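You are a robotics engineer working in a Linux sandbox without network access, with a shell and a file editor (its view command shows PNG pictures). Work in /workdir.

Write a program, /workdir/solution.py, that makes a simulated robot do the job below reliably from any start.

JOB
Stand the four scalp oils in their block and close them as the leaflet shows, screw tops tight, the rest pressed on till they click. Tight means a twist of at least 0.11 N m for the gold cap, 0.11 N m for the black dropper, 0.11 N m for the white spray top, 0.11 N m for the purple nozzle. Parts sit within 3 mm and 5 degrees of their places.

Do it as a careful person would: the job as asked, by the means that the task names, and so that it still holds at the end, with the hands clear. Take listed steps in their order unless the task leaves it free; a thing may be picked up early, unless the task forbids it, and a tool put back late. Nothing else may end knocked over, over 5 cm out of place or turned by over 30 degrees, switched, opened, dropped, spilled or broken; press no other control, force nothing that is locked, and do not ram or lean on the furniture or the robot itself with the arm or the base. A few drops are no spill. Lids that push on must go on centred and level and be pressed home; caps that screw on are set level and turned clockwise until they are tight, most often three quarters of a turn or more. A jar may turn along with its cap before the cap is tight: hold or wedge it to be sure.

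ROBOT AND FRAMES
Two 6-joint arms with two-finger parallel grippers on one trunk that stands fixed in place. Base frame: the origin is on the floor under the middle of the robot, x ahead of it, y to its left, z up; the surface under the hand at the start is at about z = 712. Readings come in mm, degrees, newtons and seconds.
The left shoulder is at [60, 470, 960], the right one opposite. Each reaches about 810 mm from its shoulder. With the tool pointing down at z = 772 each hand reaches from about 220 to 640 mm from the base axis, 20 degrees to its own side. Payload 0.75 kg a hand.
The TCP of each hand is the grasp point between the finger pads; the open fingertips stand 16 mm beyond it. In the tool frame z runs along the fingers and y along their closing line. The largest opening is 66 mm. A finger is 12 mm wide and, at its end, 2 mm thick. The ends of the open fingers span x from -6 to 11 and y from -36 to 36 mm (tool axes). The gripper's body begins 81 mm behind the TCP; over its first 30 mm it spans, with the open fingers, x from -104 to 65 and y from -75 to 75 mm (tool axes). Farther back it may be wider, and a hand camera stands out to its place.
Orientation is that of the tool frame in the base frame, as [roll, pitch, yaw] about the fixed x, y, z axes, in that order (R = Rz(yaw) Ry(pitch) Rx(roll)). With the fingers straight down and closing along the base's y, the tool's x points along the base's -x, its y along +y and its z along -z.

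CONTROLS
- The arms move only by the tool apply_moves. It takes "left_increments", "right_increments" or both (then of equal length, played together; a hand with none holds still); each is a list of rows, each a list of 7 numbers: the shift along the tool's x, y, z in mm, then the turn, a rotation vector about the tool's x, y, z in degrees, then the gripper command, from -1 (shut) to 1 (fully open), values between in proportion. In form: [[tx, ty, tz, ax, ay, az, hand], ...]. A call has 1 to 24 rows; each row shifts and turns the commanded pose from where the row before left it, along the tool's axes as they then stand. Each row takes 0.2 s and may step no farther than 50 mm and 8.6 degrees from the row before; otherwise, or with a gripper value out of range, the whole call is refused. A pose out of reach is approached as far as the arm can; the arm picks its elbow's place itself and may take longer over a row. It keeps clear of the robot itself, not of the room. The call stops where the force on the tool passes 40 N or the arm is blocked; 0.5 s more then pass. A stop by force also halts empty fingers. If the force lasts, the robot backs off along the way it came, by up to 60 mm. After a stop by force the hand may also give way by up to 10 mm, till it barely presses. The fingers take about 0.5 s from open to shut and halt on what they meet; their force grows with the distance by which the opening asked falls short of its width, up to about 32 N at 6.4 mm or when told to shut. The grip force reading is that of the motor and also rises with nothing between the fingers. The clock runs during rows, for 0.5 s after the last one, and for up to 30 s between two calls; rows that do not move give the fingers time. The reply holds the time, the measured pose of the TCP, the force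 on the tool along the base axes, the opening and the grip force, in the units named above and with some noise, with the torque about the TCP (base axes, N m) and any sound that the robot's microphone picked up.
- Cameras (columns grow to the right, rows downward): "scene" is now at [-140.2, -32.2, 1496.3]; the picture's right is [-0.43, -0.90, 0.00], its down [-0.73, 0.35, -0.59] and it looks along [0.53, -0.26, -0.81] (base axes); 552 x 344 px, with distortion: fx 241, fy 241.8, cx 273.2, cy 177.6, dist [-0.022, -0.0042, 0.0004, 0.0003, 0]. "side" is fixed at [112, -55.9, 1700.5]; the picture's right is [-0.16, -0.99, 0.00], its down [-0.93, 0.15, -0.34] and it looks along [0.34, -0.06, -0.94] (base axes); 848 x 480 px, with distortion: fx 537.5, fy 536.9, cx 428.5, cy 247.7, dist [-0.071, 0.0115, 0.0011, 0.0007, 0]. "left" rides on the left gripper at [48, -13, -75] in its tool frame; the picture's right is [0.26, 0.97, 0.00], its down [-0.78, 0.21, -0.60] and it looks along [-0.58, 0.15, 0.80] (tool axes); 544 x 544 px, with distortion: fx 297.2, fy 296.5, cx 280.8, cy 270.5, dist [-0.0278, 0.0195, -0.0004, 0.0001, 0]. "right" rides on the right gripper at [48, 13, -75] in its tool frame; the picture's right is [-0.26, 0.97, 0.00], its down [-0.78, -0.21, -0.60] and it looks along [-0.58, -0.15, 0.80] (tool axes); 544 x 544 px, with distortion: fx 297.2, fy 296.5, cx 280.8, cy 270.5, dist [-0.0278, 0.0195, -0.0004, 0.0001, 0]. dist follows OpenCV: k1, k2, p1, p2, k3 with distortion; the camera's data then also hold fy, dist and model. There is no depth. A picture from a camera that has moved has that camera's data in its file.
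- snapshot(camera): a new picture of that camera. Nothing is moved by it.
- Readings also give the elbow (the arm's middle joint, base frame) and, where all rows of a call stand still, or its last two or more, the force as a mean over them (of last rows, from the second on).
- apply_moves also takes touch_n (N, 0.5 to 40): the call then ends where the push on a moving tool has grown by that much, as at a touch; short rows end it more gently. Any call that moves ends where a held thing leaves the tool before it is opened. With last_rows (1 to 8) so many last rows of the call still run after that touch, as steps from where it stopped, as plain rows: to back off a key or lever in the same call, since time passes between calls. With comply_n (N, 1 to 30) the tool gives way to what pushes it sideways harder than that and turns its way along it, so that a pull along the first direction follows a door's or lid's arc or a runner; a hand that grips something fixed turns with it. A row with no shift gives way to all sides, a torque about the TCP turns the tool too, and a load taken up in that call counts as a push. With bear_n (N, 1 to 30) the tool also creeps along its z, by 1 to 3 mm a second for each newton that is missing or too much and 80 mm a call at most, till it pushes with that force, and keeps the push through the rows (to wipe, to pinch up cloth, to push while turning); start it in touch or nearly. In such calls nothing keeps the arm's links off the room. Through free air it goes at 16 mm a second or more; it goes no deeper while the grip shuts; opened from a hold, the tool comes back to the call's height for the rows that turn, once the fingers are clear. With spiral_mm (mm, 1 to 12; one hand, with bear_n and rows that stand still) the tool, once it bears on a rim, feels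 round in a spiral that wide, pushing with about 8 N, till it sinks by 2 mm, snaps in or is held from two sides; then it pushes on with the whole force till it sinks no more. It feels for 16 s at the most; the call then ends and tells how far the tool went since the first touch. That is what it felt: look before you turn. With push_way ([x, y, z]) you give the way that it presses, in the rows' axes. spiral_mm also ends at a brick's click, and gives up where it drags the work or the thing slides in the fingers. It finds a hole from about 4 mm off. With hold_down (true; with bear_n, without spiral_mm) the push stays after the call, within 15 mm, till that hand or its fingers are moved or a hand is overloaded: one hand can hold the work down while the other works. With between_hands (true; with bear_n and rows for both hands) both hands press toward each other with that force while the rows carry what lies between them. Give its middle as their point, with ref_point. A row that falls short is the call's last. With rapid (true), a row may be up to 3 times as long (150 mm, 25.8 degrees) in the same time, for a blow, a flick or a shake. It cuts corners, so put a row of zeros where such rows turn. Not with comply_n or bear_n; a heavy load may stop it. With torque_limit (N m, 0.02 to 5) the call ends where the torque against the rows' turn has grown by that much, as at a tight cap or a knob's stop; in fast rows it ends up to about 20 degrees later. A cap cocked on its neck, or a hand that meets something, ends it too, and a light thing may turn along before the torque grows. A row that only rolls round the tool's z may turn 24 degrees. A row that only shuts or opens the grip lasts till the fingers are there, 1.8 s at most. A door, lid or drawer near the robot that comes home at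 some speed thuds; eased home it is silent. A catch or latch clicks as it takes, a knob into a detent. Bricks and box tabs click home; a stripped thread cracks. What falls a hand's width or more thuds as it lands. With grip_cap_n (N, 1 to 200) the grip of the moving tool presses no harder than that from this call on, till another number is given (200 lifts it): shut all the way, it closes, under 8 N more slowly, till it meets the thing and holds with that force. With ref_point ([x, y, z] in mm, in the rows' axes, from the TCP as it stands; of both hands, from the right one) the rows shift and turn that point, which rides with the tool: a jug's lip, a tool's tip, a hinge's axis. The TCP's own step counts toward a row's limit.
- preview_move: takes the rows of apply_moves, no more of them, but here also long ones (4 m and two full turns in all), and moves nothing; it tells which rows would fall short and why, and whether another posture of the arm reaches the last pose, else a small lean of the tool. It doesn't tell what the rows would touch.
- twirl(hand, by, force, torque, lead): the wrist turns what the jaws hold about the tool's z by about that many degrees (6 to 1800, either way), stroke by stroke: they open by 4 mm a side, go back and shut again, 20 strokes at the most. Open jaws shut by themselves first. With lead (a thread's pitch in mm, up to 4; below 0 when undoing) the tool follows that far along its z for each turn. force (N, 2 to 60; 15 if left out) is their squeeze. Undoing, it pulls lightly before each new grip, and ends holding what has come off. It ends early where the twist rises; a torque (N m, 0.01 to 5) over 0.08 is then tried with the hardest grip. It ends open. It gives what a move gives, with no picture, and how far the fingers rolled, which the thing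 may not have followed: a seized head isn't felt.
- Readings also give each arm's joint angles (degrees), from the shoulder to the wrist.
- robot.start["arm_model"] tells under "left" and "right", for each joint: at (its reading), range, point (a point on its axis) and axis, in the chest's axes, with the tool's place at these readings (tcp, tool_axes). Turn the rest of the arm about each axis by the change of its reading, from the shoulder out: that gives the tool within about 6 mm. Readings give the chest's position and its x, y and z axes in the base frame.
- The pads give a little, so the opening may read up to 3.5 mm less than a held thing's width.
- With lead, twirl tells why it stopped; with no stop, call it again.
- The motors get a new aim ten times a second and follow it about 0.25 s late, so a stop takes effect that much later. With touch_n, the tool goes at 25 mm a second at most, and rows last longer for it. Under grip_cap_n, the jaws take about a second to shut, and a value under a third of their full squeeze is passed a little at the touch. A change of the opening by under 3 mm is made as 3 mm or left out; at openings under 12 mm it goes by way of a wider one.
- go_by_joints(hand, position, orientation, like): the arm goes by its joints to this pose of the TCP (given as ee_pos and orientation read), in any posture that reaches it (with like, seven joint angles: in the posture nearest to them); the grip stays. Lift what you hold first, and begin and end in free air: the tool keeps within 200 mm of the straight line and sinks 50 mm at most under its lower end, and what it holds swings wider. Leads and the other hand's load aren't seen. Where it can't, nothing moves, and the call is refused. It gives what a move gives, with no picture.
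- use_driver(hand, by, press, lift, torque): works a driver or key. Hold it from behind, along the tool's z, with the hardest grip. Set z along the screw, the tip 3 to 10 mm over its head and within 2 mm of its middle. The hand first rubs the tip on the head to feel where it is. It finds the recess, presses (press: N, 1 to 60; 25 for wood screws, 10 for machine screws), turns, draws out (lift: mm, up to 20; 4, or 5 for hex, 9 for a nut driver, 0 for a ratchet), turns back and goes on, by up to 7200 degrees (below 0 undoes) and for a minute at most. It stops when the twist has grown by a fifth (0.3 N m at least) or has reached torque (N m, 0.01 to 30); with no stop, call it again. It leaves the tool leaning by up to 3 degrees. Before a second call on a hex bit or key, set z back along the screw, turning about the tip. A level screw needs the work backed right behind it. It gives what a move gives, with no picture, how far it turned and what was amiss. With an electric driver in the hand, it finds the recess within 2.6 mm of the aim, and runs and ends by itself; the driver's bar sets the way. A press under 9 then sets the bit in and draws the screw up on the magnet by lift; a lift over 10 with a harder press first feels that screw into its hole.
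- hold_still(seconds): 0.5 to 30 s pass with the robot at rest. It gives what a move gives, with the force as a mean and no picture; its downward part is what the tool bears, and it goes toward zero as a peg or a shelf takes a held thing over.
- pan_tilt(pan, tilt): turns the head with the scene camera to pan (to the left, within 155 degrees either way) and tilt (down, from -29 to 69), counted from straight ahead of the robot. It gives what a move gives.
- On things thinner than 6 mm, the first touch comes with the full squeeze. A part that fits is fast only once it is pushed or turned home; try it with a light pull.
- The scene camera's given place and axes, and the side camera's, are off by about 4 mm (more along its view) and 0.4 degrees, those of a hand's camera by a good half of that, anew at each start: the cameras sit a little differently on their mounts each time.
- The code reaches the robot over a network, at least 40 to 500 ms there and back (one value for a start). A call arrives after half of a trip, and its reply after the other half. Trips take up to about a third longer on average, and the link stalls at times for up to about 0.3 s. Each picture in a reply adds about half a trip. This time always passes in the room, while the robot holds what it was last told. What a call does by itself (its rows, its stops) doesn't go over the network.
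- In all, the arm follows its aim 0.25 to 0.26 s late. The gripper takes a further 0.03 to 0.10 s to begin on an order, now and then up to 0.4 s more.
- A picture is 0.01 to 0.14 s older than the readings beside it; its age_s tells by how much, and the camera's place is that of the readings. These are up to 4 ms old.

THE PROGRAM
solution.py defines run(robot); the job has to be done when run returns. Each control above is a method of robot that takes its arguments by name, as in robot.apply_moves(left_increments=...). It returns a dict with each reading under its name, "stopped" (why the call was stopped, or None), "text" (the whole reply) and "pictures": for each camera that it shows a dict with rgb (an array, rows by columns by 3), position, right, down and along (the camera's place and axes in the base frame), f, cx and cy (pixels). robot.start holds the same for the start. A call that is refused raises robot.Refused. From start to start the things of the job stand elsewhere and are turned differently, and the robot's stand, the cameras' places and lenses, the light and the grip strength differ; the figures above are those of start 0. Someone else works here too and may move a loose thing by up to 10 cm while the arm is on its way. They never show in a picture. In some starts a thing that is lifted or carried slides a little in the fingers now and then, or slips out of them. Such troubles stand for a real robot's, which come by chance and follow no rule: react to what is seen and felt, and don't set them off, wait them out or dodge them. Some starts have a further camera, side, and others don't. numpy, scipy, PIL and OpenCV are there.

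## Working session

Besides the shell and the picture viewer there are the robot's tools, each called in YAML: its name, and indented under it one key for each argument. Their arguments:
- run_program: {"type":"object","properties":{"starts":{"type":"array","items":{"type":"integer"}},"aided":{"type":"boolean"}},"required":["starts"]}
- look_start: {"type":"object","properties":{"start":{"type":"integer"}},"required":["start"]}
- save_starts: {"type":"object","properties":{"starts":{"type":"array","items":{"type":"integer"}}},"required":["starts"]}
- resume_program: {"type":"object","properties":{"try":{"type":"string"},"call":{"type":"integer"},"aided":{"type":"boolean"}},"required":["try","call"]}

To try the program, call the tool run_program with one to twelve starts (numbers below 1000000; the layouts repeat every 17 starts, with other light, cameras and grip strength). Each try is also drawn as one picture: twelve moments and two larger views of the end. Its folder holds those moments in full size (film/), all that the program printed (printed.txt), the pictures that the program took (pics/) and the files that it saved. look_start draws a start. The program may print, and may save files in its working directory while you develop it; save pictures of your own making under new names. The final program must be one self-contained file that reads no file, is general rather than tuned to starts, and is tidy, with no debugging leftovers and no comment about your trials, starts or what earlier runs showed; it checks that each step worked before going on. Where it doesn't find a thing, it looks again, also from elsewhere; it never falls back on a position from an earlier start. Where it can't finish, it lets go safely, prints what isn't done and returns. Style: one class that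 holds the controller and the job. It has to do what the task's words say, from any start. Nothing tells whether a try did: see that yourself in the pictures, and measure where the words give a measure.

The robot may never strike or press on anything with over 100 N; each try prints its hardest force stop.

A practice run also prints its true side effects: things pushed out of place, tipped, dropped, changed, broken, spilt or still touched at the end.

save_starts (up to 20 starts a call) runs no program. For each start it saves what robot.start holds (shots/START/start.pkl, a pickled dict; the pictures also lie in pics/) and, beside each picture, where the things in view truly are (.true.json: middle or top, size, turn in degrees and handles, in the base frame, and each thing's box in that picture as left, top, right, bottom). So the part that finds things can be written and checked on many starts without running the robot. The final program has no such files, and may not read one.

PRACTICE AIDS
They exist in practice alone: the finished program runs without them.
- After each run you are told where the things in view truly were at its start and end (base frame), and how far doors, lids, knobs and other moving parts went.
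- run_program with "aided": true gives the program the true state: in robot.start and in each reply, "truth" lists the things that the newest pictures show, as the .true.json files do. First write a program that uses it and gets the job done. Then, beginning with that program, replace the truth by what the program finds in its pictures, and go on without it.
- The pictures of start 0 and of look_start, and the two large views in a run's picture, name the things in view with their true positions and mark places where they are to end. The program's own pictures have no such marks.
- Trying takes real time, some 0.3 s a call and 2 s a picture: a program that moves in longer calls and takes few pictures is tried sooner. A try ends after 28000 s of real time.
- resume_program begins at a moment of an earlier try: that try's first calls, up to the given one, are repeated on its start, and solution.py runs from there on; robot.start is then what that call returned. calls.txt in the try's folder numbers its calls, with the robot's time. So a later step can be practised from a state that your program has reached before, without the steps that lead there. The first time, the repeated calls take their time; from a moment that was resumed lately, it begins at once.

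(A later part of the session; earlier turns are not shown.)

```bash
cd /workdir; cat src/m_robot.py src/n_plan.py
```

```text
# ---------------------------------------------------------------- the robot and its job

class Failed(Exception):
    """A step did not work."""


class OilSet:
    """Drives the two arms and assembles the set."""

    def __init__(self, robot):
        self.robot = robot
        self.reply = robot.start
        self.arms = {hand: Record(error=np.zeros(18), aim=None, way=np.zeros(6), goal=read_joints(self.reply, hand),
                                  gap=OPEN, views=[], fingers=[], table=None, load=None)
                     for hand in HANDS}
        self.block = None
        self.parts = make_parts()
        self.stand = make_stand()
        self.clutter = np.zeros((0, 3))
        self.bare = None
        self.clicked = False
        self.fixtures = {'robot': box(shift(-130, 0, 735), (604, 1500, 200))}
        for hand in HANDS:
            self.fixtures[hand] = box(shift(SHOULDER[hand] - 60 * UP), (190, 190, 220), 95)
        self.active = None

    # ------------------------------------------------------------ moving

    def joints(self, hand):
        return read_joints(self.reply, hand)

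    def tool(self, hand):
        """Where the tool really is."""
        return tool_at(hand, self.joints(hand), self.arms[hand].error)

    def solve_joints(self, hand, poses):
        return joints_for(hand, poses, self.arms[hand].error)

    @staticmethod
    def lag(q, way, push=(0, 0, 0)):
        """How far the aim must lead the joints: for gravity, the tool's push (N) and friction."""
        load = gravity_torques(q) - jacobian(q)[:3].T @ push / 1000
        return JOINT_FRICTION * way + JOINT_GIVE * (GEAR_LOSS * np.abs(load) * way - load)

    def play(self, hand, goals, gap=None, rest=1, pushes=None, **options):
        """Takes the joints through the goals, one row each; gives why it was stopped, if it was."""
        arm = self.arms[hand]
        arm.gap = arm.gap if gap is None else float(np.clip(gap, 0, OPEN))
        if arm.aim is None and len(goals):
            self.take_aim(hand)
        steps = []
        for goal, push in zip(goals, np.zeros((len(goals), 3)) if pushes is None else pushes):
            arm.way = np.clip(arm.way + (goal - arm.goal) / (0.03 * DEG), -1, 1)
            arm.goal = goal
            aim = tool_at(hand, goal + self.lag(goal, arm.way, push))
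            step = step_of(inverse(arm.aim) @ aim)
            count = int(max(norm(step[:3]) / 49, norm(step[3:]) / (8.5 * DEG))) + 1
            for pose in between(arm.aim, aim, count):
                steps.append(step_of(inverse(arm.aim) @ pose))
                arm.aim = pose
        rows = [[*map(float, step / [1, 1, 1, DEG, DEG, DEG]), arm.gap / OPEN * 2 - 1]
                for step in steps + [np.zeros(6)] * rest]
        for first in range(0, len(rows), 24):
            self.reply = self.robot.apply_moves(**{hand + '_increments': rows[first:first + 24]}, **options)
            self.clicked |= any(word in line for line in self.reply['text'].splitlines() if line.startswith('heard')
                                for word in ('snap', 'click'))
            if self.reply['stopped']:
                arm.aim, arm.goal = None, self.joints(hand)
            if arm.load is not None and self.reply[hand + '_finger_gap'] < arm.load.gap - 2.5:
                self.lose(hand)
            if self.reply['stopped']:
                return self.reply['stopped']
        return None

    def move(self, hand, goals, **options):
        stopped = self.play(hand, goals, **options)
        if stopped:
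            raise Failed(f'the {hand} arm was {stopped}')

    def lose(self, hand):
        arm = self.arms[hand]
        part, part.pose, part.state, arm.load = arm.load.part, None, None, None
        raise Failed(f'the {part.name} left the fingers')

    def take_aim(self, hand):
        """Sets the commanded pose anew; it is unknown at the start and after the robot has acted by itself."""
        arm = self.arms[hand]
        arm.goal, arm.way = self.joints(hand), np.zeros(6)
        arm.aim = tool_at(hand, arm.goal + self.lag(arm.goal, arm.way))
        self.reply = self.robot.go_by_joints(
            hand=hand, position=arm.aim[:3, 3].tolist(), like=list(self.reply[hand + '_joint angles']),
            orientation=Rotation.from_matrix(arm.aim[:3, :3]).as_euler('xyz', degrees=True).tolist())

    def joint_path(self, hand, start, end, pace=42.0):
        """Joint goals from start (left out) to end, each within a row's step of the one before."""
        shares = np.linspace(0, 1, 41)
        poses = tool_at(hand, start + (end - start) * shares[:, None])
        turns = Rotation.from_matrix((inverse(poses[:-1]) @ poses[1:])[:, :3, :3]).magnitude()
        cost = np.cumsum(np.r_[0, np.maximum(norm(np.diff(poses[:, :3, 3], axis=0)) / pace, turns / (8 * DEG)) + 1e-6])
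        marks = np.linspace(0, cost[-1], int(cost[-1]) + 2)[1:]
        return start + (end - start) * np.interp(marks, cost, shares)[:, None]

    def line_path(self, hand, end, pace=15.0):
        """Joint goals that take the tool straight to the pose."""
        arm = self.arms[hand]
        start = tool_at(hand, arm.goal, arm.error)
        step = step_of(inverse(start) @ end)
        count = int(max(norm(step[:3]) / pace, norm(step[3:]) / (min(pace, 16) * DEG / 2))) + 1
        return self.solve_joints(hand, between(start, end, count))

    def offset(self, hand, pose):
        """How far the tool is from the pose, with a degree counted as a millimetre."""
        return norm(step_of(inverse(self.tool(hand)) @ pose) / [1, 1, 1, DEG, DEG, DEG])

    # ------------------------------------------------------------ looking

    def snapshot(self, hand):
        raw = self.robot.snapshot(camera=hand)['pictures'][hand]
        return make_picture(raw, self.reply, hand, self.arms[hand].error)

    def fit_fingers(self, picture):
        """Matches the fingertips in the picture, which tells how the camera sits on the gripper."""
        arm, model = self.arms[picture.hand], finger_edges(picture.gap)
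        seat = arm.error[12:]
        for reach in (22, 12, 6, 3):
            edges = find_edges(picture, pose_of(seat) @ CAMERA_MOUNT[picture.hand], model, reach, np.ones_like(picture.clear))
            seat = solve(lambda x: misses(picture, pose_of(x) @ CAMERA_MOUNT[picture.hand], edges), seat,
                         ERROR_SPREAD[12:], ERROR_SPREAD[12:], reach / 4)
        arm.fingers.append((picture, edges))
        arm.error[12:] = seat

    def calibrate(self):
        """Fits both arms' errors and the block's place to all matched edges."""
        def unpack(x):
            return {'left': x[:18], 'right': x[18:36]}, shift(x[36], x[37], self.block[2, 3]) @ turn('z', x[38])

        def residuals(x):
            errors, block = unpack(x)
            parts = []
            for hand, arm in self.arms.items():
                parts += [misses(p, inverse(block) @ true_camera(p, errors[hand]), e) for p, e in arm.views]
                parts += [misses(p, pose_of(errors[hand][12:]) @ CAMERA_MOUNT[hand], e) for p, e in arm.fingers]
            return np.concatenate(parts)

        x = np.r_[self.arms['left'].error, self.arms['right'].error,
                  self.block[:2, 3], np.arctan2(self.block[1, 0], self.block[0, 0])]
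        spread = np.r_[ERROR_SPREAD, ERROR_SPREAD, np.inf, np.inf, np.inf]
        for softness, rounds in ((20, 2), (3, 1), (0.5, 3)):
            x = solve(residuals, x, np.minimum(spread, np.r_[[9] * 38, DEG]), spread / 4, softness, rounds)
        errors, self.block = unpack(x)
        for hand, arm in self.arms.items():
            arm.error = errors[hand].copy()
        return np.median(np.abs(residuals(x)))

    def learn_from_block(self, picture):
        """Adds a view of the block to the calibration."""
        if self.block is None:
            score, guess = match_block(picture, (480, 50), 320, np.arange(0, 360, 3) * DEG)
        else:
            yaw = np.arctan2(self.block[1, 0], self.block[0, 0])
            score, guess = match_block(picture, self.block[:3, 3], 90, yaw + np.arange(-16, 17, 2) * DEG)
        edges = fit_block(picture, guess) if score > 0.35 else None
        if edges is None:
            return False
        if self.block is None:
            self.block = shift(guess[:3, 3]) @ turn('z', np.arctan2(guess[1, 0], guess[0, 0]))
        self.arms[picture.hand].views.append((picture, edges))
        self.calibrate()
        return True

    def block_views(self, hand, picture, count):
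        """Postures as unlike as can be that show the block from a safe height."""
        centre = self.block[:3, 3]
        poses = view_poses(hand, centre, (210, 260, 320), (-15, 0, 15, 30, 45, 60), range(-180, 180, 20), range(-80, 81, 20))
        q = self.solve_joints(hand, poses)
        good = joint_room(q) > 12 * DEG
        poses, q = poses[good], q[good]
        body = apply(poses, gripper_points(OPEN)[::3])
        pixels = project(picture, apply(self.block, BLOCK_EDGES.points[::6]), poses @ CAMERA_MOUNT[hand])
        steep = unit((poses @ CAMERA_MOUNT[hand])[:, :3, 3] - centre)[:, 2]
        q = q[(body[..., 2].min(1) > TABLE + 165) & (body[..., 0].max(1) < centre[0] + 110) & (steep > 0.62)
              & (sample(picture.clear, pixels).mean(1) > 0.85)]
        chosen = [picture.joints]
        for _ in range(count if len(q) else 0):
            chosen.append(q[norm((q[:, None] - chosen) * [2, 1.5, 1.5, 1, 1, 0.6]).min(1).argmax()])
        route = [chosen.pop(0)]
        while chosen:
            route.append(chosen.pop(int(norm(np.array(chosen) - route[-1]).argmin())))
        return route[1:]

    def find_block(self, hand):
        for x, y in ((470, 50), (470, 200), (470, -100), (350, 50)):
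            poses = view_poses(hand, np.array([x, y, TABLE + BLOCK_SIZE[2]]), (380,), (10, 20, 30), (0,))
            q = self.solve_joints(hand, poses)
            self.travel(hand, q[(joint_room(q) > 10 * DEG).argmax()], gap=OPEN)
            picture = self.snapshot(hand)
            self.fit_fingers(picture)
            if self.learn_from_block(picture):
                return picture
        raise Failed('the block was not found')

    def learn_arm(self, hand):
        """Finds the arm's errors from views of the block, and the table's colour in its camera."""
        arm = self.arms[hand]
        for q in self.block_views(hand, self.find_block(hand), 8):
            self.travel(hand, q, rest=2)
            self.learn_from_block(self.snapshot(hand))
        if len(arm.views) < 5:
            raise Failed('the block was seen too seldom')
        spots = apply(self.block, vector(*grid(np.arange(-220, 150, 10), np.arange(-370, 371, 10)), -BLOCK_SIZE[2]))
        arm.table = np.median(np.concatenate([sample(p.rgb, project(p, spots))[sample(p.clear, project(p, spots)) > 0.99]
                                              for p, _ in arm.views]), 0)

    # ------------------------------------------------------------ planning

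    def obstacles(self, *but):
        """Everything known on and around the table, without the given parts."""
        things = [box(shift(500, 0, TABLE - 50), (2000, 3000, 100))] + list(self.fixtures.values())
        if self.block is not None:
            things.append(box(self.block @ shift(0, 0, -BLOCK_SIZE[2] / 2), BLOCK_SIZE))
        for part in (self.stand, *self.parts.values()):
            if part.pose is not None and part.state != 'held' and not any(part is other for other in but):
                things += solids(part, part.pose)
        return things

    def posture_cost(self, hand, poses, gap, obstacles, rise):
        """The cost of each tool pose, which must also be reachable that much higher."""
        cost = ramp(np.arccos(np.clip(-poses[:, 2, 2], -1, 1)), 55 * DEG)
        cost[(poses[:, 2, 2] > 0.1) | (poses[:, 2, 3] + (poses[:, 2, :3] @ gripper_points(gap).T).min(1) < TABLE)] = np.inf
        for height, weight in ((0, 1.0), (rise, 0.4)):
            live = np.isfinite(cost)
            cost[live] += weight * strain(self.solve_joints(hand, shift(0, 0, height) @ poses[live]))
        live = np.isfinite(cost)
        cost[live] += crowding(poses[live], gap, obstacles)
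        return cost

    def grasp_costs(self, part, grasps, places, rise, obstacles, wanted=True):
        """For each place, hand and wanted kind of grasp: the cost of its best copy, and which copy that is."""
        costs = np.full((len(places), len(HANDS), len(grasps), 24), np.inf)
        wanted = np.broadcast_to(wanted, costs.shape[1:3])
        for way, (h, hand) in itertools.product(part.holds, enumerate(HANDS)):
            kinds = [k for k, grasp in enumerate(grasps) if grasp.hold is way and wanted[h, k]]
            if kinds:
                poses = np.array(places)[:, None, None] @ np.array([grasps[k].poses for k in kinds])
                slant = np.abs(poses[..., 2, 1])
                level = slant < (0.1 if way.square else 0.55)
                cost = np.where(level, ramp(slant, 0.22), np.inf)
                cost[level] += self.posture_cost(hand, poses[level], way.width + 12, obstacles, rise)
                costs[:, h][:, kinds, :cost.shape[2]] = cost
        return costs.min(-1), costs.argmin(-1)

    def free_spots(self, obstacles, count=10):
        """Open places on the table around the block, spread out."""
        spots = self.bare + 20 * UP
        room = clearance(spots[:, None] + vector(*grid((-30, 30), (-30, 30)), 0), obstacles[1:])
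        spots, chosen = spots[room >= min(45, np.percentile(room, 85))], []
        while len(chosen) < min(count, len(spots)):
            apart = norm(spots[:, None] - chosen).min(1) if chosen else -norm(spots - [330, 0, TABLE])
            chosen.append(spots[apart.argmax()])
        return np.array(chosen)

    def plan(self, part, goal, rise, later=None):
        """The first transfer on the cheapest way to the goal, by way of the table if need be.

        With later, the obstacles of a later time, it is the transfer to make now so that the rest can wait."""
        grasps, now = grasps_of(part), self.obstacles(part)
        places, states = [part.pose, goal], [part.state, 'set']
        costs, copies = map(np.concatenate, zip(self.grasp_costs(part, grasps, [part.pose], self.rise_of(part), now),
                                                self.grasp_costs(part, grasps, [goal], rise, later or now)))
        extra = np.array([grasp.cost for grasp in grasps]) + 4.0
        if later or (costs[0] + costs[1] + extra).min() > 9:
            obstacles = now + (later or [])[1:]
            for x, y, _ in self.free_spots(obstacles):
                yaws = np.arange(0, part.period, 30) * DEG if 'standing' in part.rests else []
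                places += [standing_pose(part, x, y, yaw) for yaw in yaws]
                states += ['standing'] * len(yaws)
                yaws = np.arange(0, 360, 24) * DEG if part.pose[2, 2] < 0.5 else []
                places += [lying_pose(part, x, y, yaw) for yaw in yaws]
                states += ['lying'] * len(yaws)
            if len(places) > 2:
                wanted = (costs < costs.min((1, 2), keepdims=True) + 3).any(0)
                more = self.grasp_costs(part, grasps, places[2:], 50, obstacles, wanted)
                costs, copies = np.concatenate([costs, more[0]]), np.concatenate([copies, more[1]])
        steps = np.array([(cost + costs + extra).min((1, 2)) for cost in costs])
        if later:
            steps[0, 1] = np.inf
        left = np.where(np.arange(len(places)) == 1, 0, np.inf)
        for _ in range(2):
            left = np.minimum(left, (steps + left).min(1))
        to = 1 + (steps[0] + left)[1:].argmin()
        if not np.isfinite(steps[0, to] + left[to]):
            raise Failed(f'no way was found to move the {part.name}')
        h, k = np.unravel_index((costs[0] + costs[to] + extra).argmin(), costs[0].shape)
        grasp = grasps[k].poses[copies[0, h, k]]
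        return Record(hand=HANDS[h], hold=grasps[k].hold, lean=grasps[k].lean, grasp=grasp, state=states[to],
                      place=places[to] @ grasps[k].poses[copies[to, h, k]] @ inverse(grasp), cost=steps[0, to] + left[to])

    def reach_cost(self, part, obstacles):
        """What the easiest grasp of the part costs among these obstacles."""
        grasps = grasps_of(part)
        return (self.grasp_costs(part, grasps, [part.pose], 45, obstacles)[0] + [g.cost for g in grasps]).min()

    def rise_of(self, part):
        """How far the part must be lifted to come free."""
        return 15 - part.low if part.state in ('racked', 'set') and part.low < -20 else 45

    # ------------------------------------------------------------ going places

    def carried_points(self, hand):
        arm = self.arms[hand]
        points = gripper_points(arm.gap if arm.load is None else arm.load.hold.width)
        return points if arm.load is None else np.r_[points, apply(arm.load.pose, arm.load.part.points)]

    def keep_upright(self, hand, goals):
        """Turns the tool about the wrist so that the bottle in it stays upright."""
        arm = self.arms[hand]
        poses = tool_at(hand, goals, arm.error) @ shift(0, 0, -HAND_LENGTH)
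        axes = poses[:, :3, :3] @ arm.load.pose[:3, 2]
        righting = Rotation.from_rotvec(unit(np.cross(axes, UP)) * angle_between(axes, UP)[:, None])
        poses[:, :3, :3] = righting.as_matrix() @ poses[:, :3, :3]
        return self.solve_joints(hand, poses @ shift(0, 0, HAND_LENGTH))

    def raised(self, hand, q, height):
        """The posture with the tool that much higher, drawn in toward the shoulder if that is out of reach."""
        pose = shift(0, 0, height) @ tool_at(hand, q, self.arms[hand].error)
        inward = -np.array([np.cos(q[0]), np.sin(q[0]), 0])
        options = self.solve_joints(hand, shift(inward * np.arange(0, 60, 10)[:, None]) @ pose)
        good = (joint_room(options) > 0) & (np.abs(options - q).max(1) < 70 * DEG)
        return options[good.argmax()] if good.any() else q - [0, min(height / 400, 0.5), 0, 0, 0, 0]

    def route(self, hand, end):
        """Joint goals to the end posture that pass over everything on the table."""
        arm, points, obstacles = self.arms[hand], self.carried_points(hand), self.obstacles()
        upright = arm.load is not None and arm.load.part.period == 90 and arm.load.upright
        lowest = [apply(tool_at(hand, q, arm.error), points)[:, 2].min() for q in (arm.goal, end)]
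        needed = min(25, clearance(apply(tool_at(hand, np.array([arm.goal, end]), arm.error), points), obstacles).min() - 4)
        best = None
        for level, pull in itertools.product((135, 165, 210, 270), (0, 25)):
            ups = [self.raised(hand, q, TABLE + level - low) if low < TABLE + level else q
                   for q, low in zip((arm.goal, end), lowest)]
            middle = (ups[0] + ups[1]) / 2 + np.array([0, -pull, pull, 0, 0, 0]) * DEG
            stations = [arm.goal, ups[0], *([middle] if pull else []), ups[1], end]
            legs = [self.joint_path(hand, a, b) for a, b in zip(stations, stations[1:]) if np.abs(a - b).max() > 1e-6]
            goals = np.concatenate(legs or [[end]])
            if upright:
                goals[:-1] = self.keep_upright(hand, goals)[:-1]
            fine = np.r_[goals, (goals[1:] + goals[:-1]) / 2]
            room = clearance(apply(tool_at(hand, fine, arm.error), points), obstacles).min()
            smooth = np.abs(np.diff(np.r_[[arm.goal], goals], axis=0)).max() < 45 * DEG
            score = room if smooth and joint_room(goals).min() > -3 * DEG else -np.inf
            if best is None or score > best[0]:
                best = (score, goals)
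            if score >= needed:
                break
        if best[0] < min(needed, 6):
            raise Failed('no free way for the arm')
        return best[1]

    def travel(self, hand, end, gap=None, rest=1):
        """Takes the arm to a posture, after the other one has made room."""
        if self.active not in (None, hand):
            self.park(self.active)
        self.active = hand
        self.move(hand, self.route(hand, end), gap=gap, rest=rest)

    def park(self, hand):
        self.active = None
        self.travel(hand, self.solve_joints(hand, tool_pose(SHOULDER[hand] + [240, 20 * SIDE[hand], 60], 0)), rest=0)
        self.active = None

    def slide(self, hand, pose, pace=15.0, **options):
        """Moves the tool straight to the pose."""
        self.move(hand, self.line_path(hand, pose, pace), **options)

    def settle(self, hand, pose, point=(0, 0, 12), tolerance=0.9, tries=5):
        """Repeats the aim until the given point of the tool is where the pose puts it."""
        arm, point = self.arms[hand], np.r_[point, 1]
        goal = self.solve_joints(hand, pose)
        for _ in range(tries):
            off = ((self.tool(hand) - pose) @ point)[:3]
            if norm(off * [1, 1, 0.7]) < tolerance:
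                break
            arm.goal, arm.way = goal, np.clip((goal - self.joints(hand)) / (0.06 * DEG), -1, 1)
            self.move(hand, [goal], rest=0)

    # ------------------------------------------------------------ finding things

    def look(self, hand):
        """A picture with its colours sorted."""
        picture = self.snapshot(hand)
        picture.shares = colour_shares(picture, self.arms[hand].table)
        return picture

    def look_at(self, target, distance, toward, *but):
        """A picture of the target, as nearly as may be from the direction toward, by the hand that gets there best."""
        options = []
        for hand in HANDS:
            poses = view_poses(hand, target, distance * np.array([0.85, 1, 1.25]), range(-45, 76, 15),
                               range(-180, 180, 30), range(-90, 91, 30))
            q, eyes = self.solve_joints(hand, poses), (poses @ CAMERA_MOUNT[hand])[:, :3, 3]
            cost = (strain(q) + ramp(angle_between(eyes - target, np.array(toward, float)), 10 * DEG)
                    + ramp(norm(eyes - target) - distance, distance / 5) + 0.3 * norm(q - self.arms[hand].goal)
                    + 12 * hidden(eyes, target, self.obstacles(*but)[1:]) + 1.5 * (hand != self.active))
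            live = np.isfinite(cost)
            cost[live] += np.where(clearance(apply(poses[live], gripper_points(OPEN)), self.obstacles()) > 35, 0, np.inf)
            options.append((cost.min(), hand, q[cost.argmin()]))
        cost, hand, q = min(options, key=lambda option: option[0])
        if not np.isfinite(cost):
            raise Failed('no place to look from')
        self.travel(hand, q, gap=OPEN, rest=2)
        return self.look(hand)

    def survey(self):
        """Looks over the whole workplace, maps what stands on it and gives the pictures."""
        far, near = ((70, (-0.55, 0, 0.83), 400), (-130, (0.1, 0, 1), 320))
        stations = [(y, *way) for y in (230, 20, -190, -400) for way in (far, near)] + [(-540, -40, (-0.2, 0.45, 0.87), 400)]
        if 'clutter' not in self.fixtures:
            self.fixtures['low'] = box(shift(600, 0, TABLE), (900, 2000, 250))
            self.fixtures['far'] = box(self.block @ shift(650, 0, 0), (1000, 2000, 520))
        pictures, points = [], []
        for y, x, toward, distance in stations:
            first = self.look_at(apply(self.block, np.array([[x, y, -BLOCK_SIZE[2]]]))[0], distance, toward)
            stereo, across = [first], unit(first.camera[:3, 0] * [1, 1, 0])
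            for way in (across, np.cross(UP, across)):
                self.slide(first.hand, shift(way * -28 * np.sign(way[0])) @ first.tool, rest=2)
                stereo.append(self.snapshot(first.hand))
            pictures.append(first)
            points.append(surface_points(stereo))
        self.fixtures.pop('low', None)
        self.fixtures.pop('far', None)
        self.clutter = np.concatenate(points)
        self.tidy_clutter(self.obstacles())
        spots = apply(self.block, vector(*grid(np.arange(-190, 61, 20), np.arange(-340, 301, 20)), -BLOCK_SIZE[2]))
        likes = [picture.shares['table'] / np.float32(255) for picture in pictures]
        bare = colour_support(pictures, likes, spots[:, None] + vector(*grid((-30, 0, 30), (-30, 0, 30)), 0)).mean(1)
        self.bare = spots[bare > min(0.45, np.median(bare))]
        return pictures

    def tidy_clutter(self, known):
        """Drops the mapped points that belong to known things."""
        self.clutter = self.clutter[clearance(self.clutter[:, None], [o for o in known if o.field is None]) > 15]
        self.fixtures['clutter'] = cloud(self.clutter)

    def sightings(self, part, pictures):
        """Where the pictures may show the part, the likeliest first: on the table, in the stand or in its place."""
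        obstacles = self.obstacles(part)
        spots = apply(self.block, vector(*np.meshgrid(np.arange(-280, 260, 4), np.arange(-560, 440, 4)), 0)) * [1, 1, 0]
        fits = search(pictures, part, spots, obstacles)
        places = []
        if part.racks and self.stand.pose is not None:
            places += [('racked', pose) for pose in self.stand.pose @ STAND_HOLES]
        if part.seat is not None and (part.seat.on is None or self.parts[part.seat.on].done):
            places.append(('set', self.seat_of(part)))
        for state, pose in places:
            fits.append(fit_part(best_views(pictures, middle_of(part, pose), obstacles, 4), part, pose, SPREAD[state], obstacles))
            fits[-1].state = state
        for fit in fits:
            fit.score = fit.support * min(fit.sight / 1.2, 1)
        return sorted(fits, key=lambda fit: -fit.score)

    def locate(self, part, pictures):
        """Finds the part in the pictures and makes sure of it with two close looks."""
        guesses = [fit for fit in self.sightings(part, pictures)[:3] if fit.score > 0.15]
        for _ in range(5):
            if not guesses:
                break
            guess = guesses.pop(0)
            middle, axis = middle_of(part, guess.pose), guess.pose[:3, 2] * [1, 1, 0]
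            axis = unit(axis) if guess.state == 'lying' else np.array([0, 0.7, 0])
            close = [self.look_at(middle, 160 + part.stride * 6, axis * side + [-0.15, 0, 1], part) for side in (1, -1)]
            fit = next(iter(self.sightings(part, close)), None)
            if fit is None or fit.score < 0.55:
                continue
            self.tidy_clutter(solids(part, guess.pose))
            if norm(middle_of(part, fit.pose) - middle) > 25:
                guesses.insert(0, fit)
                continue
            part.pose, part.state = fit.pose, fit.state
            if part.plain and fit.state != 'set' and upright_evidence(close, part, fit.pose, self.obstacles(part)) < 0:
                part.pose = fit.pose @ shift(0, 0, part.high) @ turn('x', np.pi)
            self.tidy_clutter(solids(part, part.pose))
            return True
        return False

    def find_missing(self, pictures=()):
        """Finds everything whose place is unknown; looks over the workplace anew if the pictures don't do."""
        for attempt in range(3):
            missing = [part for part in (self.stand, *self.parts.values()) if part.pose is None and part.state != 'held']
            if missing:
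                pictures = pictures if pictures and not attempt else self.survey()
                missing = [part for part in missing if not self.locate(part, pictures)]
            if not missing:
                return
        raise Failed('not found: ' + ', '.join(part.name for part in missing))

    def forget(self, part):
        """Marks the part's place as unknown; with a racked part, that of the stand and all in it."""
        rack = [self.stand] + [other for other in self.parts.values() if other.state == 'racked']
        for lost in rack if any(part is other for other in rack) else [part]:
            self.clutter = np.r_[self.clutter, np.repeat(apply(lost.pose, lost.skin), 8, 0)]
            lost.pose = lost.state = None

    def check_around(self, picture, *but):
        """Fails if a loose thing that the picture should show isn't there any more."""
        for part in (self.stand, *self.parts.values()):
            if part.state in ('standing', 'lying') and not any(part is other for other in but):
                obstacles, top = self.obstacles(part), apply(part.pose, part.skin)
                if norm(middle_of(part) - picture.tool[:3, 3]) < 220:
                    fit = fit_part([picture], part, part.pose, SPREAD[part.state], obstacles, reaches=(6, 3))
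                    if fit.sight > 0.5 and fit.support < 0.15 and colour_support([picture], [likeness(picture, part)], top).mean() < 0.3:
                        self.forget(part)
                        raise Failed(f'the {part.name} is not where it was')
```

```bash
cd /workdir; cat src/o_act.py src/p_close.py
```

```text
    # ------------------------------------------------------------ picking and placing

    def grip(self, hand, gap):
        self.play(hand, [], gap=gap, rest=2)

    def hover(self, grasp):
        """The tool's pose before and after a grasp."""
        return shift(0, 0, 35) @ grasp @ shift(0, 0, -25)

    def refit(self, part, pictures):
        """Measures a resting part afresh; fails if it isn't there."""
        fit = fit_part(pictures, part, part.pose, SPREAD[part.state], self.obstacles(part), reaches=(14, 7, 3, 2))
        if fit.sight > 0.2:
            if fit.support < 0.4 or norm(middle_of(part, fit.pose) - middle_of(part)) > 10:
                self.forget(part)
                raise Failed(f'the {part.name} is not where it was')
            part.pose = fit.pose

    def pick(self, part, move):
        hand, way = move.hand, move.hold
        arm, rise = self.arms[hand], self.rise_of(part)
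        self.travel(hand, self.solve_joints(hand, self.hover(part.pose @ move.grasp)), gap=OPEN)
        pictures = [self.look(hand)]
        self.refit(part, pictures)
        self.check_around(pictures[0], part)
        tool = part.pose @ move.grasp
        self.slide(hand, shift(0, 0, 20) @ tool, gap=way.width + 12, rest=0)
        self.slide(hand, tool, pace=7)
        self.refit(part, pictures + [self.look(hand)])
        tool = part.pose @ move.grasp
        self.settle(hand, tool)
        self.grip(hand, way.width - part.squeeze)
        gap = self.reply[hand + '_finger_gap']
        if not way.width - min(4.5, part.squeeze - 1.5) < gap < way.width + 2:
            self.forget(part)
            raise Failed(f'the {part.name} was not gripped')
        pose = in_fingers(inverse(self.tool(hand)) @ part.pose, move.grasp)
        arm.load = Record(part=part, hold=way, pose=pose, taken=pose, upright=part.pose[2, 2] > 0.5, gap=gap,
                          origin=(part.pose, part.state))
        part.state = 'held'
        self.slide(hand, shift(0, 0, rise) @ tool, pace=10)

    def look_at_load(self, hand):
        """Measures how the part sits in the fingers; gives the picture, with the part masked out."""
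        load, picture = self.arms[hand].load, self.look(hand)
        pads, best = picture.tool @ shift(PAD_X, 0, 8), None
        slides = [load.taken, load.pose] + [shift(x, 0, z + 8) @ turn('y', angle * DEG) @ shift(0, 0, -8) @ load.pose
                                            for angle in (0, -20, 20) for x in (0, -7, 7) for z in (0, -7, 7)][1:]
        for pose in slides:
            fit = fit_part([picture], load.part, picture.tool @ pose, SPREAD['held'], [], pads, (14, 7, 3, 2))
            if best is None or fit.support > best[0].support + 0.15:
                best = (fit, pose)
            if best[0].support > 0.55:
                break
        if best[0].support > 0.3:
            load.pose = inverse(picture.tool) @ best[0].pose
            load.taken = load.taken if best[1] is load.taken else load.pose
        mask = np.ones(picture.clear.shape, np.uint8)
        for solid in load.part.pieces:
            fill_hull(mask, project(picture, apply(picture.tool @ load.pose, solid.points)), 0)
        picture.clear *= cv2.erode(mask, np.ones((11, 11)))
        return picture

    def easiest(self, hand, places, rise):
        """Of the places for the held part, the one that suits the arm best, and its cost."""
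        load = self.arms[hand].load
        tools = np.array(places) @ inverse(load.pose)
        costs = self.posture_cost(hand, tools, load.hold.width + 12, self.obstacles(), rise)
        costs += 0.5 * norm(self.solve_joints(hand, tools) - self.arms[hand].goal)
        return costs.argmin(), costs.min()

    def bring(self, hand, place, rise):
        """Carries the held part to that far above the place."""
        self.travel(hand, self.solve_joints(hand, shift(0, 0, rise) @ place @ inverse(self.arms[hand].load.pose)))

    def poise(self, hand, place, height, tolerance):
        """Holds the part's foot still at that height over the place."""
        load = self.arms[hand].load
        tool = shift(0, 0, height) @ place @ inverse(load.pose)
        self.slide(hand, tool, pace=10, rest=0)
        foot = load.part.low if height > -load.part.low else 0
        self.settle(hand, tool, (load.pose @ [0, 0, foot, 1])[:3], tolerance)

    def height_over(self, hand, place):
        return (self.tool(hand) @ self.arms[hand].load.pose - place)[2, 3]

    def sink(self, hand, place, heights):
        """Lowers the held part to each height over the place in turn; False where something holds it up."""
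        for height in heights:
            self.slide(hand, shift(0, 0, height) @ place @ inverse(self.arms[hand].load.pose), pace=4, rest=0)
            if self.height_over(hand, place) > height + 2.2:
                return False
        return True

    def release(self, hand, state):
        arm = self.arms[hand]
        load, tool = arm.load, self.tool(hand)
        load.part.pose, load.part.state, arm.load = tool @ load.pose, state, None
        arm.goal, arm.way = self.joints(hand), np.zeros(6)
        self.move(hand, [arm.goal], rest=0)
        self.grip(hand, load.hold.width + 12)
        self.slide(hand, shift(0, 0, 20) @ tool, pace=10, rest=0)
        self.slide(hand, self.hover(tool), pace=10)

    def put_down(self, hand, place, state):
        """Sets the held part down on the table or back in the stand."""
        part = self.arms[hand].load.part
        self.bring(hand, place, 30 - part.low * (state == 'racked'))
        self.look_at_load(hand)
        if not self.easiest(hand, [place], 30)[1] < 25:
            raise Failed(f'the {part.name} has slid in the fingers')
        if state == 'racked':
            self.poise(hand, place, 4 - part.low, 0.7)
        self.poise(hand, place, 5, 1.5)
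        self.sink(hand, place, (1.5, -1, -3.5))
        self.release(hand, state)
        part.pose = place

    def free_hand(self, hand):
        """Puts what the hand holds on a free spot, or back where it came from."""
        load = self.arms[hand].load
        part, options = load.part, [load.origin] if load.origin[1] != 'set' else []
        self.look_at_load(hand)
        for (x, y, _), state in itertools.product(self.free_spots(self.obstacles()), part.rests):
            if state == 'standing' or not (part.period == 90 and load.upright):
                options += [(pose @ turn('z', spin), state) for pose in resting_poses(part, state, x, y, TABLE)[::2]
                            for spin in np.arange(0, 360, 90 if part.period == 90 else 30 if state == 'lying' else 360) * DEG]
        best, cost = self.easiest(hand, [pose for pose, _ in options], 50)
        if not np.isfinite(cost):
            raise Failed(f'no place was found for the {part.name}')
        self.put_down(hand, *options[best])

    # ------------------------------------------------------------ setting parts on

    def seat_of(self, part):
        """Where the part rests once it is set on."""
        base = self.block if part.seat.on is None else self.parts[part.seat.on].pose
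        return base @ shift(0, part.seat.aside, part.seat.rest)

    def measure_seat(self, part, pictures):
        """The part's seat as the pictures show it, measured on each thing under it in turn."""
        if part.seat.on is None:
            below = fit_pocket(pictures, self.block, part.seat.aside, self.obstacles(part)[1:])
            return below @ shift(0, part.seat.aside, part.seat.rest)
        base = self.parts[part.seat.on]
        guess = self.measure_seat(base, pictures) @ shift(0, 0, base.seat.home - base.seat.rest)
        fit = fit_part(pictures, base, guess, SPREAD['set'], self.obstacles(base, part), reaches=(7, 4, 2))
        return (fit.pose if fit.support > 0.3 else guess) @ shift(0, 0, part.seat.rest)

    def side_views(self, hand, picture, place):
        """Two tool poses beside the present one from which the camera sees the place past the held part."""
        part, angles = self.arms[hand].load.part, np.arange(12) * 30 * DEG
        circle = vector(np.cos(angles), np.sin(angles), 0)
        rim = place[:3, 3] + UP * (part.seat.gates[0] + part.low) + np.r_[circle * 12, circle * 22 - 14 * UP]
        moves = np.r_[circle * 30, circle * 16]
        poses = shift(moves) @ picture.tool
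        seen = sample(picture.clear, project(picture, rim, shift(moves) @ picture.camera)).mean(1) + 0.1
        free = clearance(apply(poses, self.carried_points(hand)), self.obstacles()) > 6
        worth = seen * free * (joint_room(self.solve_joints(hand, poses)) > 2 * DEG)
        first = (worth * norm(moves) ** 0.3).argmax()
        second = (worth * norm(moves - moves[first]) ** 0.5).argmax()
        return [poses[k] for k in (first, second) if worth[k] > 0]

    def set_on(self, hand, offset):
        """One try to lower the held part onto its seat, aimed that far aside; tells if it went down all the way."""
        part = self.arms[hand].load.part
        gates, nominal = part.seat.gates, self.seat_of(part)
        yaws = turn('z', np.arange(0, 360, 90 if part.period == 90 else 5) * DEG)
        best, cost = self.easiest(hand, nominal @ yaws, part.seat.rise)
        if not cost < 25:
            raise Failed(f'the {part.name} is held badly for its place')
        self.bring(hand, nominal @ yaws[best], part.seat.rise)
        pictures = [self.look_at_load(hand)]
        for pose in self.side_views(hand, pictures[0], nominal):
            self.slide(hand, pose)
            pictures.append(self.look_at_load(hand))
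        if not self.easiest(hand, [nominal @ yaws[best]], part.seat.rise)[1] < 30:
            return False

        def aim():
            measured = self.measure_seat(part, pictures)
            away = unit((measured - pictures[0].camera)[:3, 3] * [1, 1, 0])
            yaw = np.arctan2(measured[1, 0], measured[0, 0]) if part.period == 90 else np.arctan2(nominal[1, 0], nominal[0, 0])
            return shift(measured[:3, 3] + away * offset[0] + np.cross(UP, away) * offset[1]) @ turn('z', yaw) @ yaws[best]

        place = aim()
        self.poise(hand, place, part.seat.rise - 4, 3)
        for gate, floor in zip(gates, [g + 5 for g in gates[1:]] + [1]):
            self.poise(hand, place, gate + 4.5, 3)
            pictures.append(self.look_at_load(hand))
            place = aim()
            self.poise(hand, place, gate + 3.5, 0.6)
            if not self.sink(hand, place, [h for h in gate + np.array([0.5, -2, -4.5, -7]) if h >= floor]):
                break
        else:
            self.sink(hand, place, np.r_[np.arange(gates[-1] - 13, 2, -6), 0.5, -2, -4])
        self.look_at_load(hand)
        return self.height_over(hand, place) < min(gates[-1] / 2, 4.5)

    def insert(self, hand):
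        """Sets the held part on its seat, with new tries round about, presses it home if it clicks, and lets go."""
        part = self.arms[hand].load.part
        for offset in ((0, 0), (0, 0), (1.4, 0), (-1.4, 0), (0, 1.4), (0, -1.4), (2.6, 0), (-2.6, 0), (1.8, 1.8), (-1.8, -1.8),
                       (1.8, -1.8), (-1.8, 1.8)):
            self.clicked = False
            if self.set_on(hand, offset) and (not part.seat.forces or self.press(hand)):
                self.release(hand, 'set')
                part.pose = self.seat_of(part)
                return
            rise = part.seat.rise - self.height_over(hand, self.seat_of(part))
            self.slide(hand, shift(0, 0, rise) @ self.tool(hand), pace=10)
        raise Failed(f'the {part.name} would not go on')

    # ------------------------------------------------------------ screwing and pressing

    def plan_strokes(self, part, leans=range(-60, 61, 10)):
        """The hand, the grasp and the angles about the cap's axis for the longest easy stroke."""
        way, obstacles, best = part.holds[0], self.obstacles(part), None
        angles = np.arange(0, -720, -7.5) * DEG
        for hand, grasp in itertools.product(HANDS, grasps_of(part)):
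            if grasp.hold is not way or grasp.cost > 0 or round(grasp.lean / DEG) not in leans:
                continue
            poses = part.pose @ turn('z', angles) @ grasp.poses[0]
            q = self.solve_joints(hand, poses)
            costs = self.posture_cost(hand, poses, way.width + 10, obstacles, 30)
            costs[1:][np.abs(np.diff(q, axis=0)).max(1) > 25 * DEG] = np.inf
            for count in (5, 7, 9, 13, 17, 23):
                windows = np.lib.stride_tricks.sliding_window_view(costs, count).max(1)
                score = windows.min() + 25 / (count - 1) + 3 * abs(grasp.lean)
                if best is None or score < best.score:
                    first = windows.argmin()
                    best = Record(score=score, hand=hand, hold=way, lean=grasp.lean, grasp=grasp.poses[0],
                                  angles=angles[first:first + count])
        if not np.isfinite(best.score):
            raise Failed(f'no way was found to turn the {part.name}')
        return best

    def seated_height(self, part, pictures):
        """The part's pose on its seat and how far above home it is; fails if it isn't there."""
        rest = self.measure_seat(part, pictures)
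        fits = [fit_part(pictures, part, rest @ shift(0, 0, z), (0.7, 0.7, 4, DEG, DEG, 3 * DEG), self.obstacles(part),
                         reaches=(7, 4, 2)) for z in (0, part.seat.home - part.seat.rest, 7)]
        fit = max(fits, key=lambda fit: fit.support)
        if fit.sight > 0.3 and fit.support < 0.35:
            self.forget(part)
            raise Failed(f'the {part.name} is not on its place')
        return fit.pose, (inverse(rest) @ fit.pose)[2, 3] + part.seat.rest - part.seat.home

    def screw(self, part):
        """Turns the cap clockwise, stroke by stroke, until the twist stops two strokes in a row."""
        move = self.plan_strokes(part)
        hand, width = move.hand, move.hold.width
        poses = part.pose @ turn('z', move.angles) @ move.grasp
        self.travel(hand, self.solve_joints(hand, self.hover(poses[0])), gap=OPEN)
        pose, _ = self.seated_height(part, [self.look(hand)])
        poses = shift((pose - part.pose)[:3, 3]) @ poses
        goals = self.solve_joints(hand, poses)
        self.slide(hand, shift(0, 0, 20) @ poses[0], gap=width + 12, rest=0)
        self.slide(hand, poses[0], pace=7, rest=0)
        turned, stops = 0.0, 0
        while stops < 2 and turned < 1100 * DEG:
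            self.settle(hand, poses[0], tolerance=1.3, tries=2)
            self.grip(hand, width - part.squeeze)
            if self.reply[hand + '_finger_gap'] < width - 4.5:
                self.forget(part)
                raise Failed(f'the {part.name} was not gripped')
            start = self.tool(hand)
            stopped = self.play(hand, goals[1:], pushes=[-3 * UP] * len(goals), torque_limit=0.08 + 0.02 * stops, rest=0)
            turned += abs(step_of(self.tool(hand) @ inverse(start))[5])
            stops = stops + 1 if stopped and 'torque' in stopped else 0
            self.grip(hand, width + 10)
            back = goals[norm(goals - self.joints(hand)).argmin()::-1]
            self.move(hand, back[:1] if stops == 2 else np.r_[back[:-1:2], back[-1:]], rest=0)
        tool = self.tool(hand)
        self.slide(hand, shift(0, 0, 20) @ tool, pace=10, rest=0)
        self.slide(hand, self.hover(tool), pace=10)
        if stops < 2:
            raise Failed(f'the {part.name} did not get tight')

    def press(self, hand):
        """Pushes the held part down, harder each time, until it clicks."""
        arm, tool = self.arms[hand], self.tool(hand)
        q = self.solve_joints(hand, tool)
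        for force in arm.load.part.seat.forces:
            if self.clicked or (tool - self.tool(hand))[2, 3] > 6:
                break
            arm.goal, arm.way = q, np.clip((self.solve_joints(hand, shift(0, 0, -1) @ tool) - q) / (0.03 * DEG), -1, 1)
            if self.play(hand, [q], pushes=[-force * UP], rest=2):
                break
        return self.clicked

    # ------------------------------------------------------------ the job

    def inspect(self, part):
        """Looks at the part on its seat from two sides; fails unless it is home."""
        middle = middle_of(part, self.seat_of(part)) + UP * (20 if part.seat.on is None else 0)
        pictures = [self.look_at(middle, 170, (-0.7, side, 0.7), part) for side in (0.4, -0.4)]
        _, height = self.seated_height(part, pictures)
        if height > 2.5:
            raise Failed(f'the {part.name} stands {height:.1f} mm too high')

    def transfer(self, part, later=None):
        """Takes the part to its seat, or to a place on the table from which that goes better."""
        move = self.plan(part, self.goal_of(part), part.seat.rise, later)
        self.pick(part, move)
        if move.state == 'set':
            self.insert(move.hand)
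        else:
            self.put_down(move.hand, move.place, move.state)

    def goal_of(self, part):
        """Where the part will be set on, once all under it is home."""
        base = self.parts.get(part.seat.on)
        below = self.block if base is None else self.goal_of(base) @ shift(0, 0, base.seat.home - base.seat.rest)
        return below @ shift(0, part.seat.aside, part.seat.rest)

    def home_of(self, part):
        return self.goal_of(part) @ shift(0, 0, part.seat.home - part.seat.rest)

    def fetch_early(self, part):
        """Moves the part to an open place if the filled block would stand in the way of taking it."""
        parts = list(self.parts.values())
        earlier = parts[:[other is part for other in parts].index(True)]
        later = self.obstacles(part, *earlier) + [thing for other in earlier for thing in solids(other, self.home_of(other))]
        now = self.reach_cost(part, self.obstacles(part))
        if part.state != 'racked' and self.reach_cost(part, later) > max(now + 1, 3):
            self.transfer(part, later)

    def mount(self, part):
        """Does the leaflet's step for the part and checks it."""
        for _ in range(4):
            if part.state != 'set':
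                self.transfer(part)
        if part.state != 'set':
            raise Failed(f'the {part.name} did not get to its place')
        if part.seat.on is not None and not part.seat.forces:
            self.screw(part)
        self.inspect(part)
        part.pose, part.done = self.home_of(part), True

    def make_safe(self):
        """Brings the working hand out from among the things, and empties it."""
        hand = self.active
        if hand is None:
            return
        arm = self.arms[hand]
        if arm.load is None:
            self.grip(hand, min(max(arm.gap, self.reply[hand + '_finger_gap'] + 8), OPEN))
        arm.goal = self.joints(hand)
        self.play(hand, self.joint_path(hand, arm.goal, self.raised(hand, arm.goal, 50), 12))
        if arm.load is not None:
            self.free_hand(hand)

    def persist(self, step, *arguments, tries=6):
        """Does a step; after a failure it frees the hand, finds what is missing and tries again."""
        for attempt in range(tries):
            try:
                if attempt:
                    self.make_safe()
                    self.find_missing()
                return step(*arguments)
            except (Failed, self.robot.Refused) as trouble:
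                print(f'{self.reply["time_s"]:.0f} s: {trouble}')
        raise Failed('a step failed too often')

    def prepare(self):
        for hand in HANDS:
            self.park(hand)
        for hand in HANDS:
            if self.arms[hand].table is None:
                self.learn_arm(hand)

    def assemble(self):
        self.prepare()
        self.persist(self.find_missing, tries=2)
        for part in self.parts.values():
            self.persist(self.fetch_early, part)
        for part in self.parts.values():
            self.persist(self.mount, part)

    def work(self):
        try:
            self.assemble()
        except (Failed, self.robot.Refused) as trouble:
            print('Stopped:', trouble)
        for step in (self.make_safe, lambda: self.active and self.park(self.active)):
            try:
                step()
            except (Failed, self.robot.Refused) as trouble:
                print('While clearing the hands:', trouble)
        left = [part.name for part in self.parts.values() if not part.done]
        print('Not done: ' + ', '.join(left) if left else 'All four oils stand closed in their block.')


def run(robot):
    OilSet(robot).work()
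```

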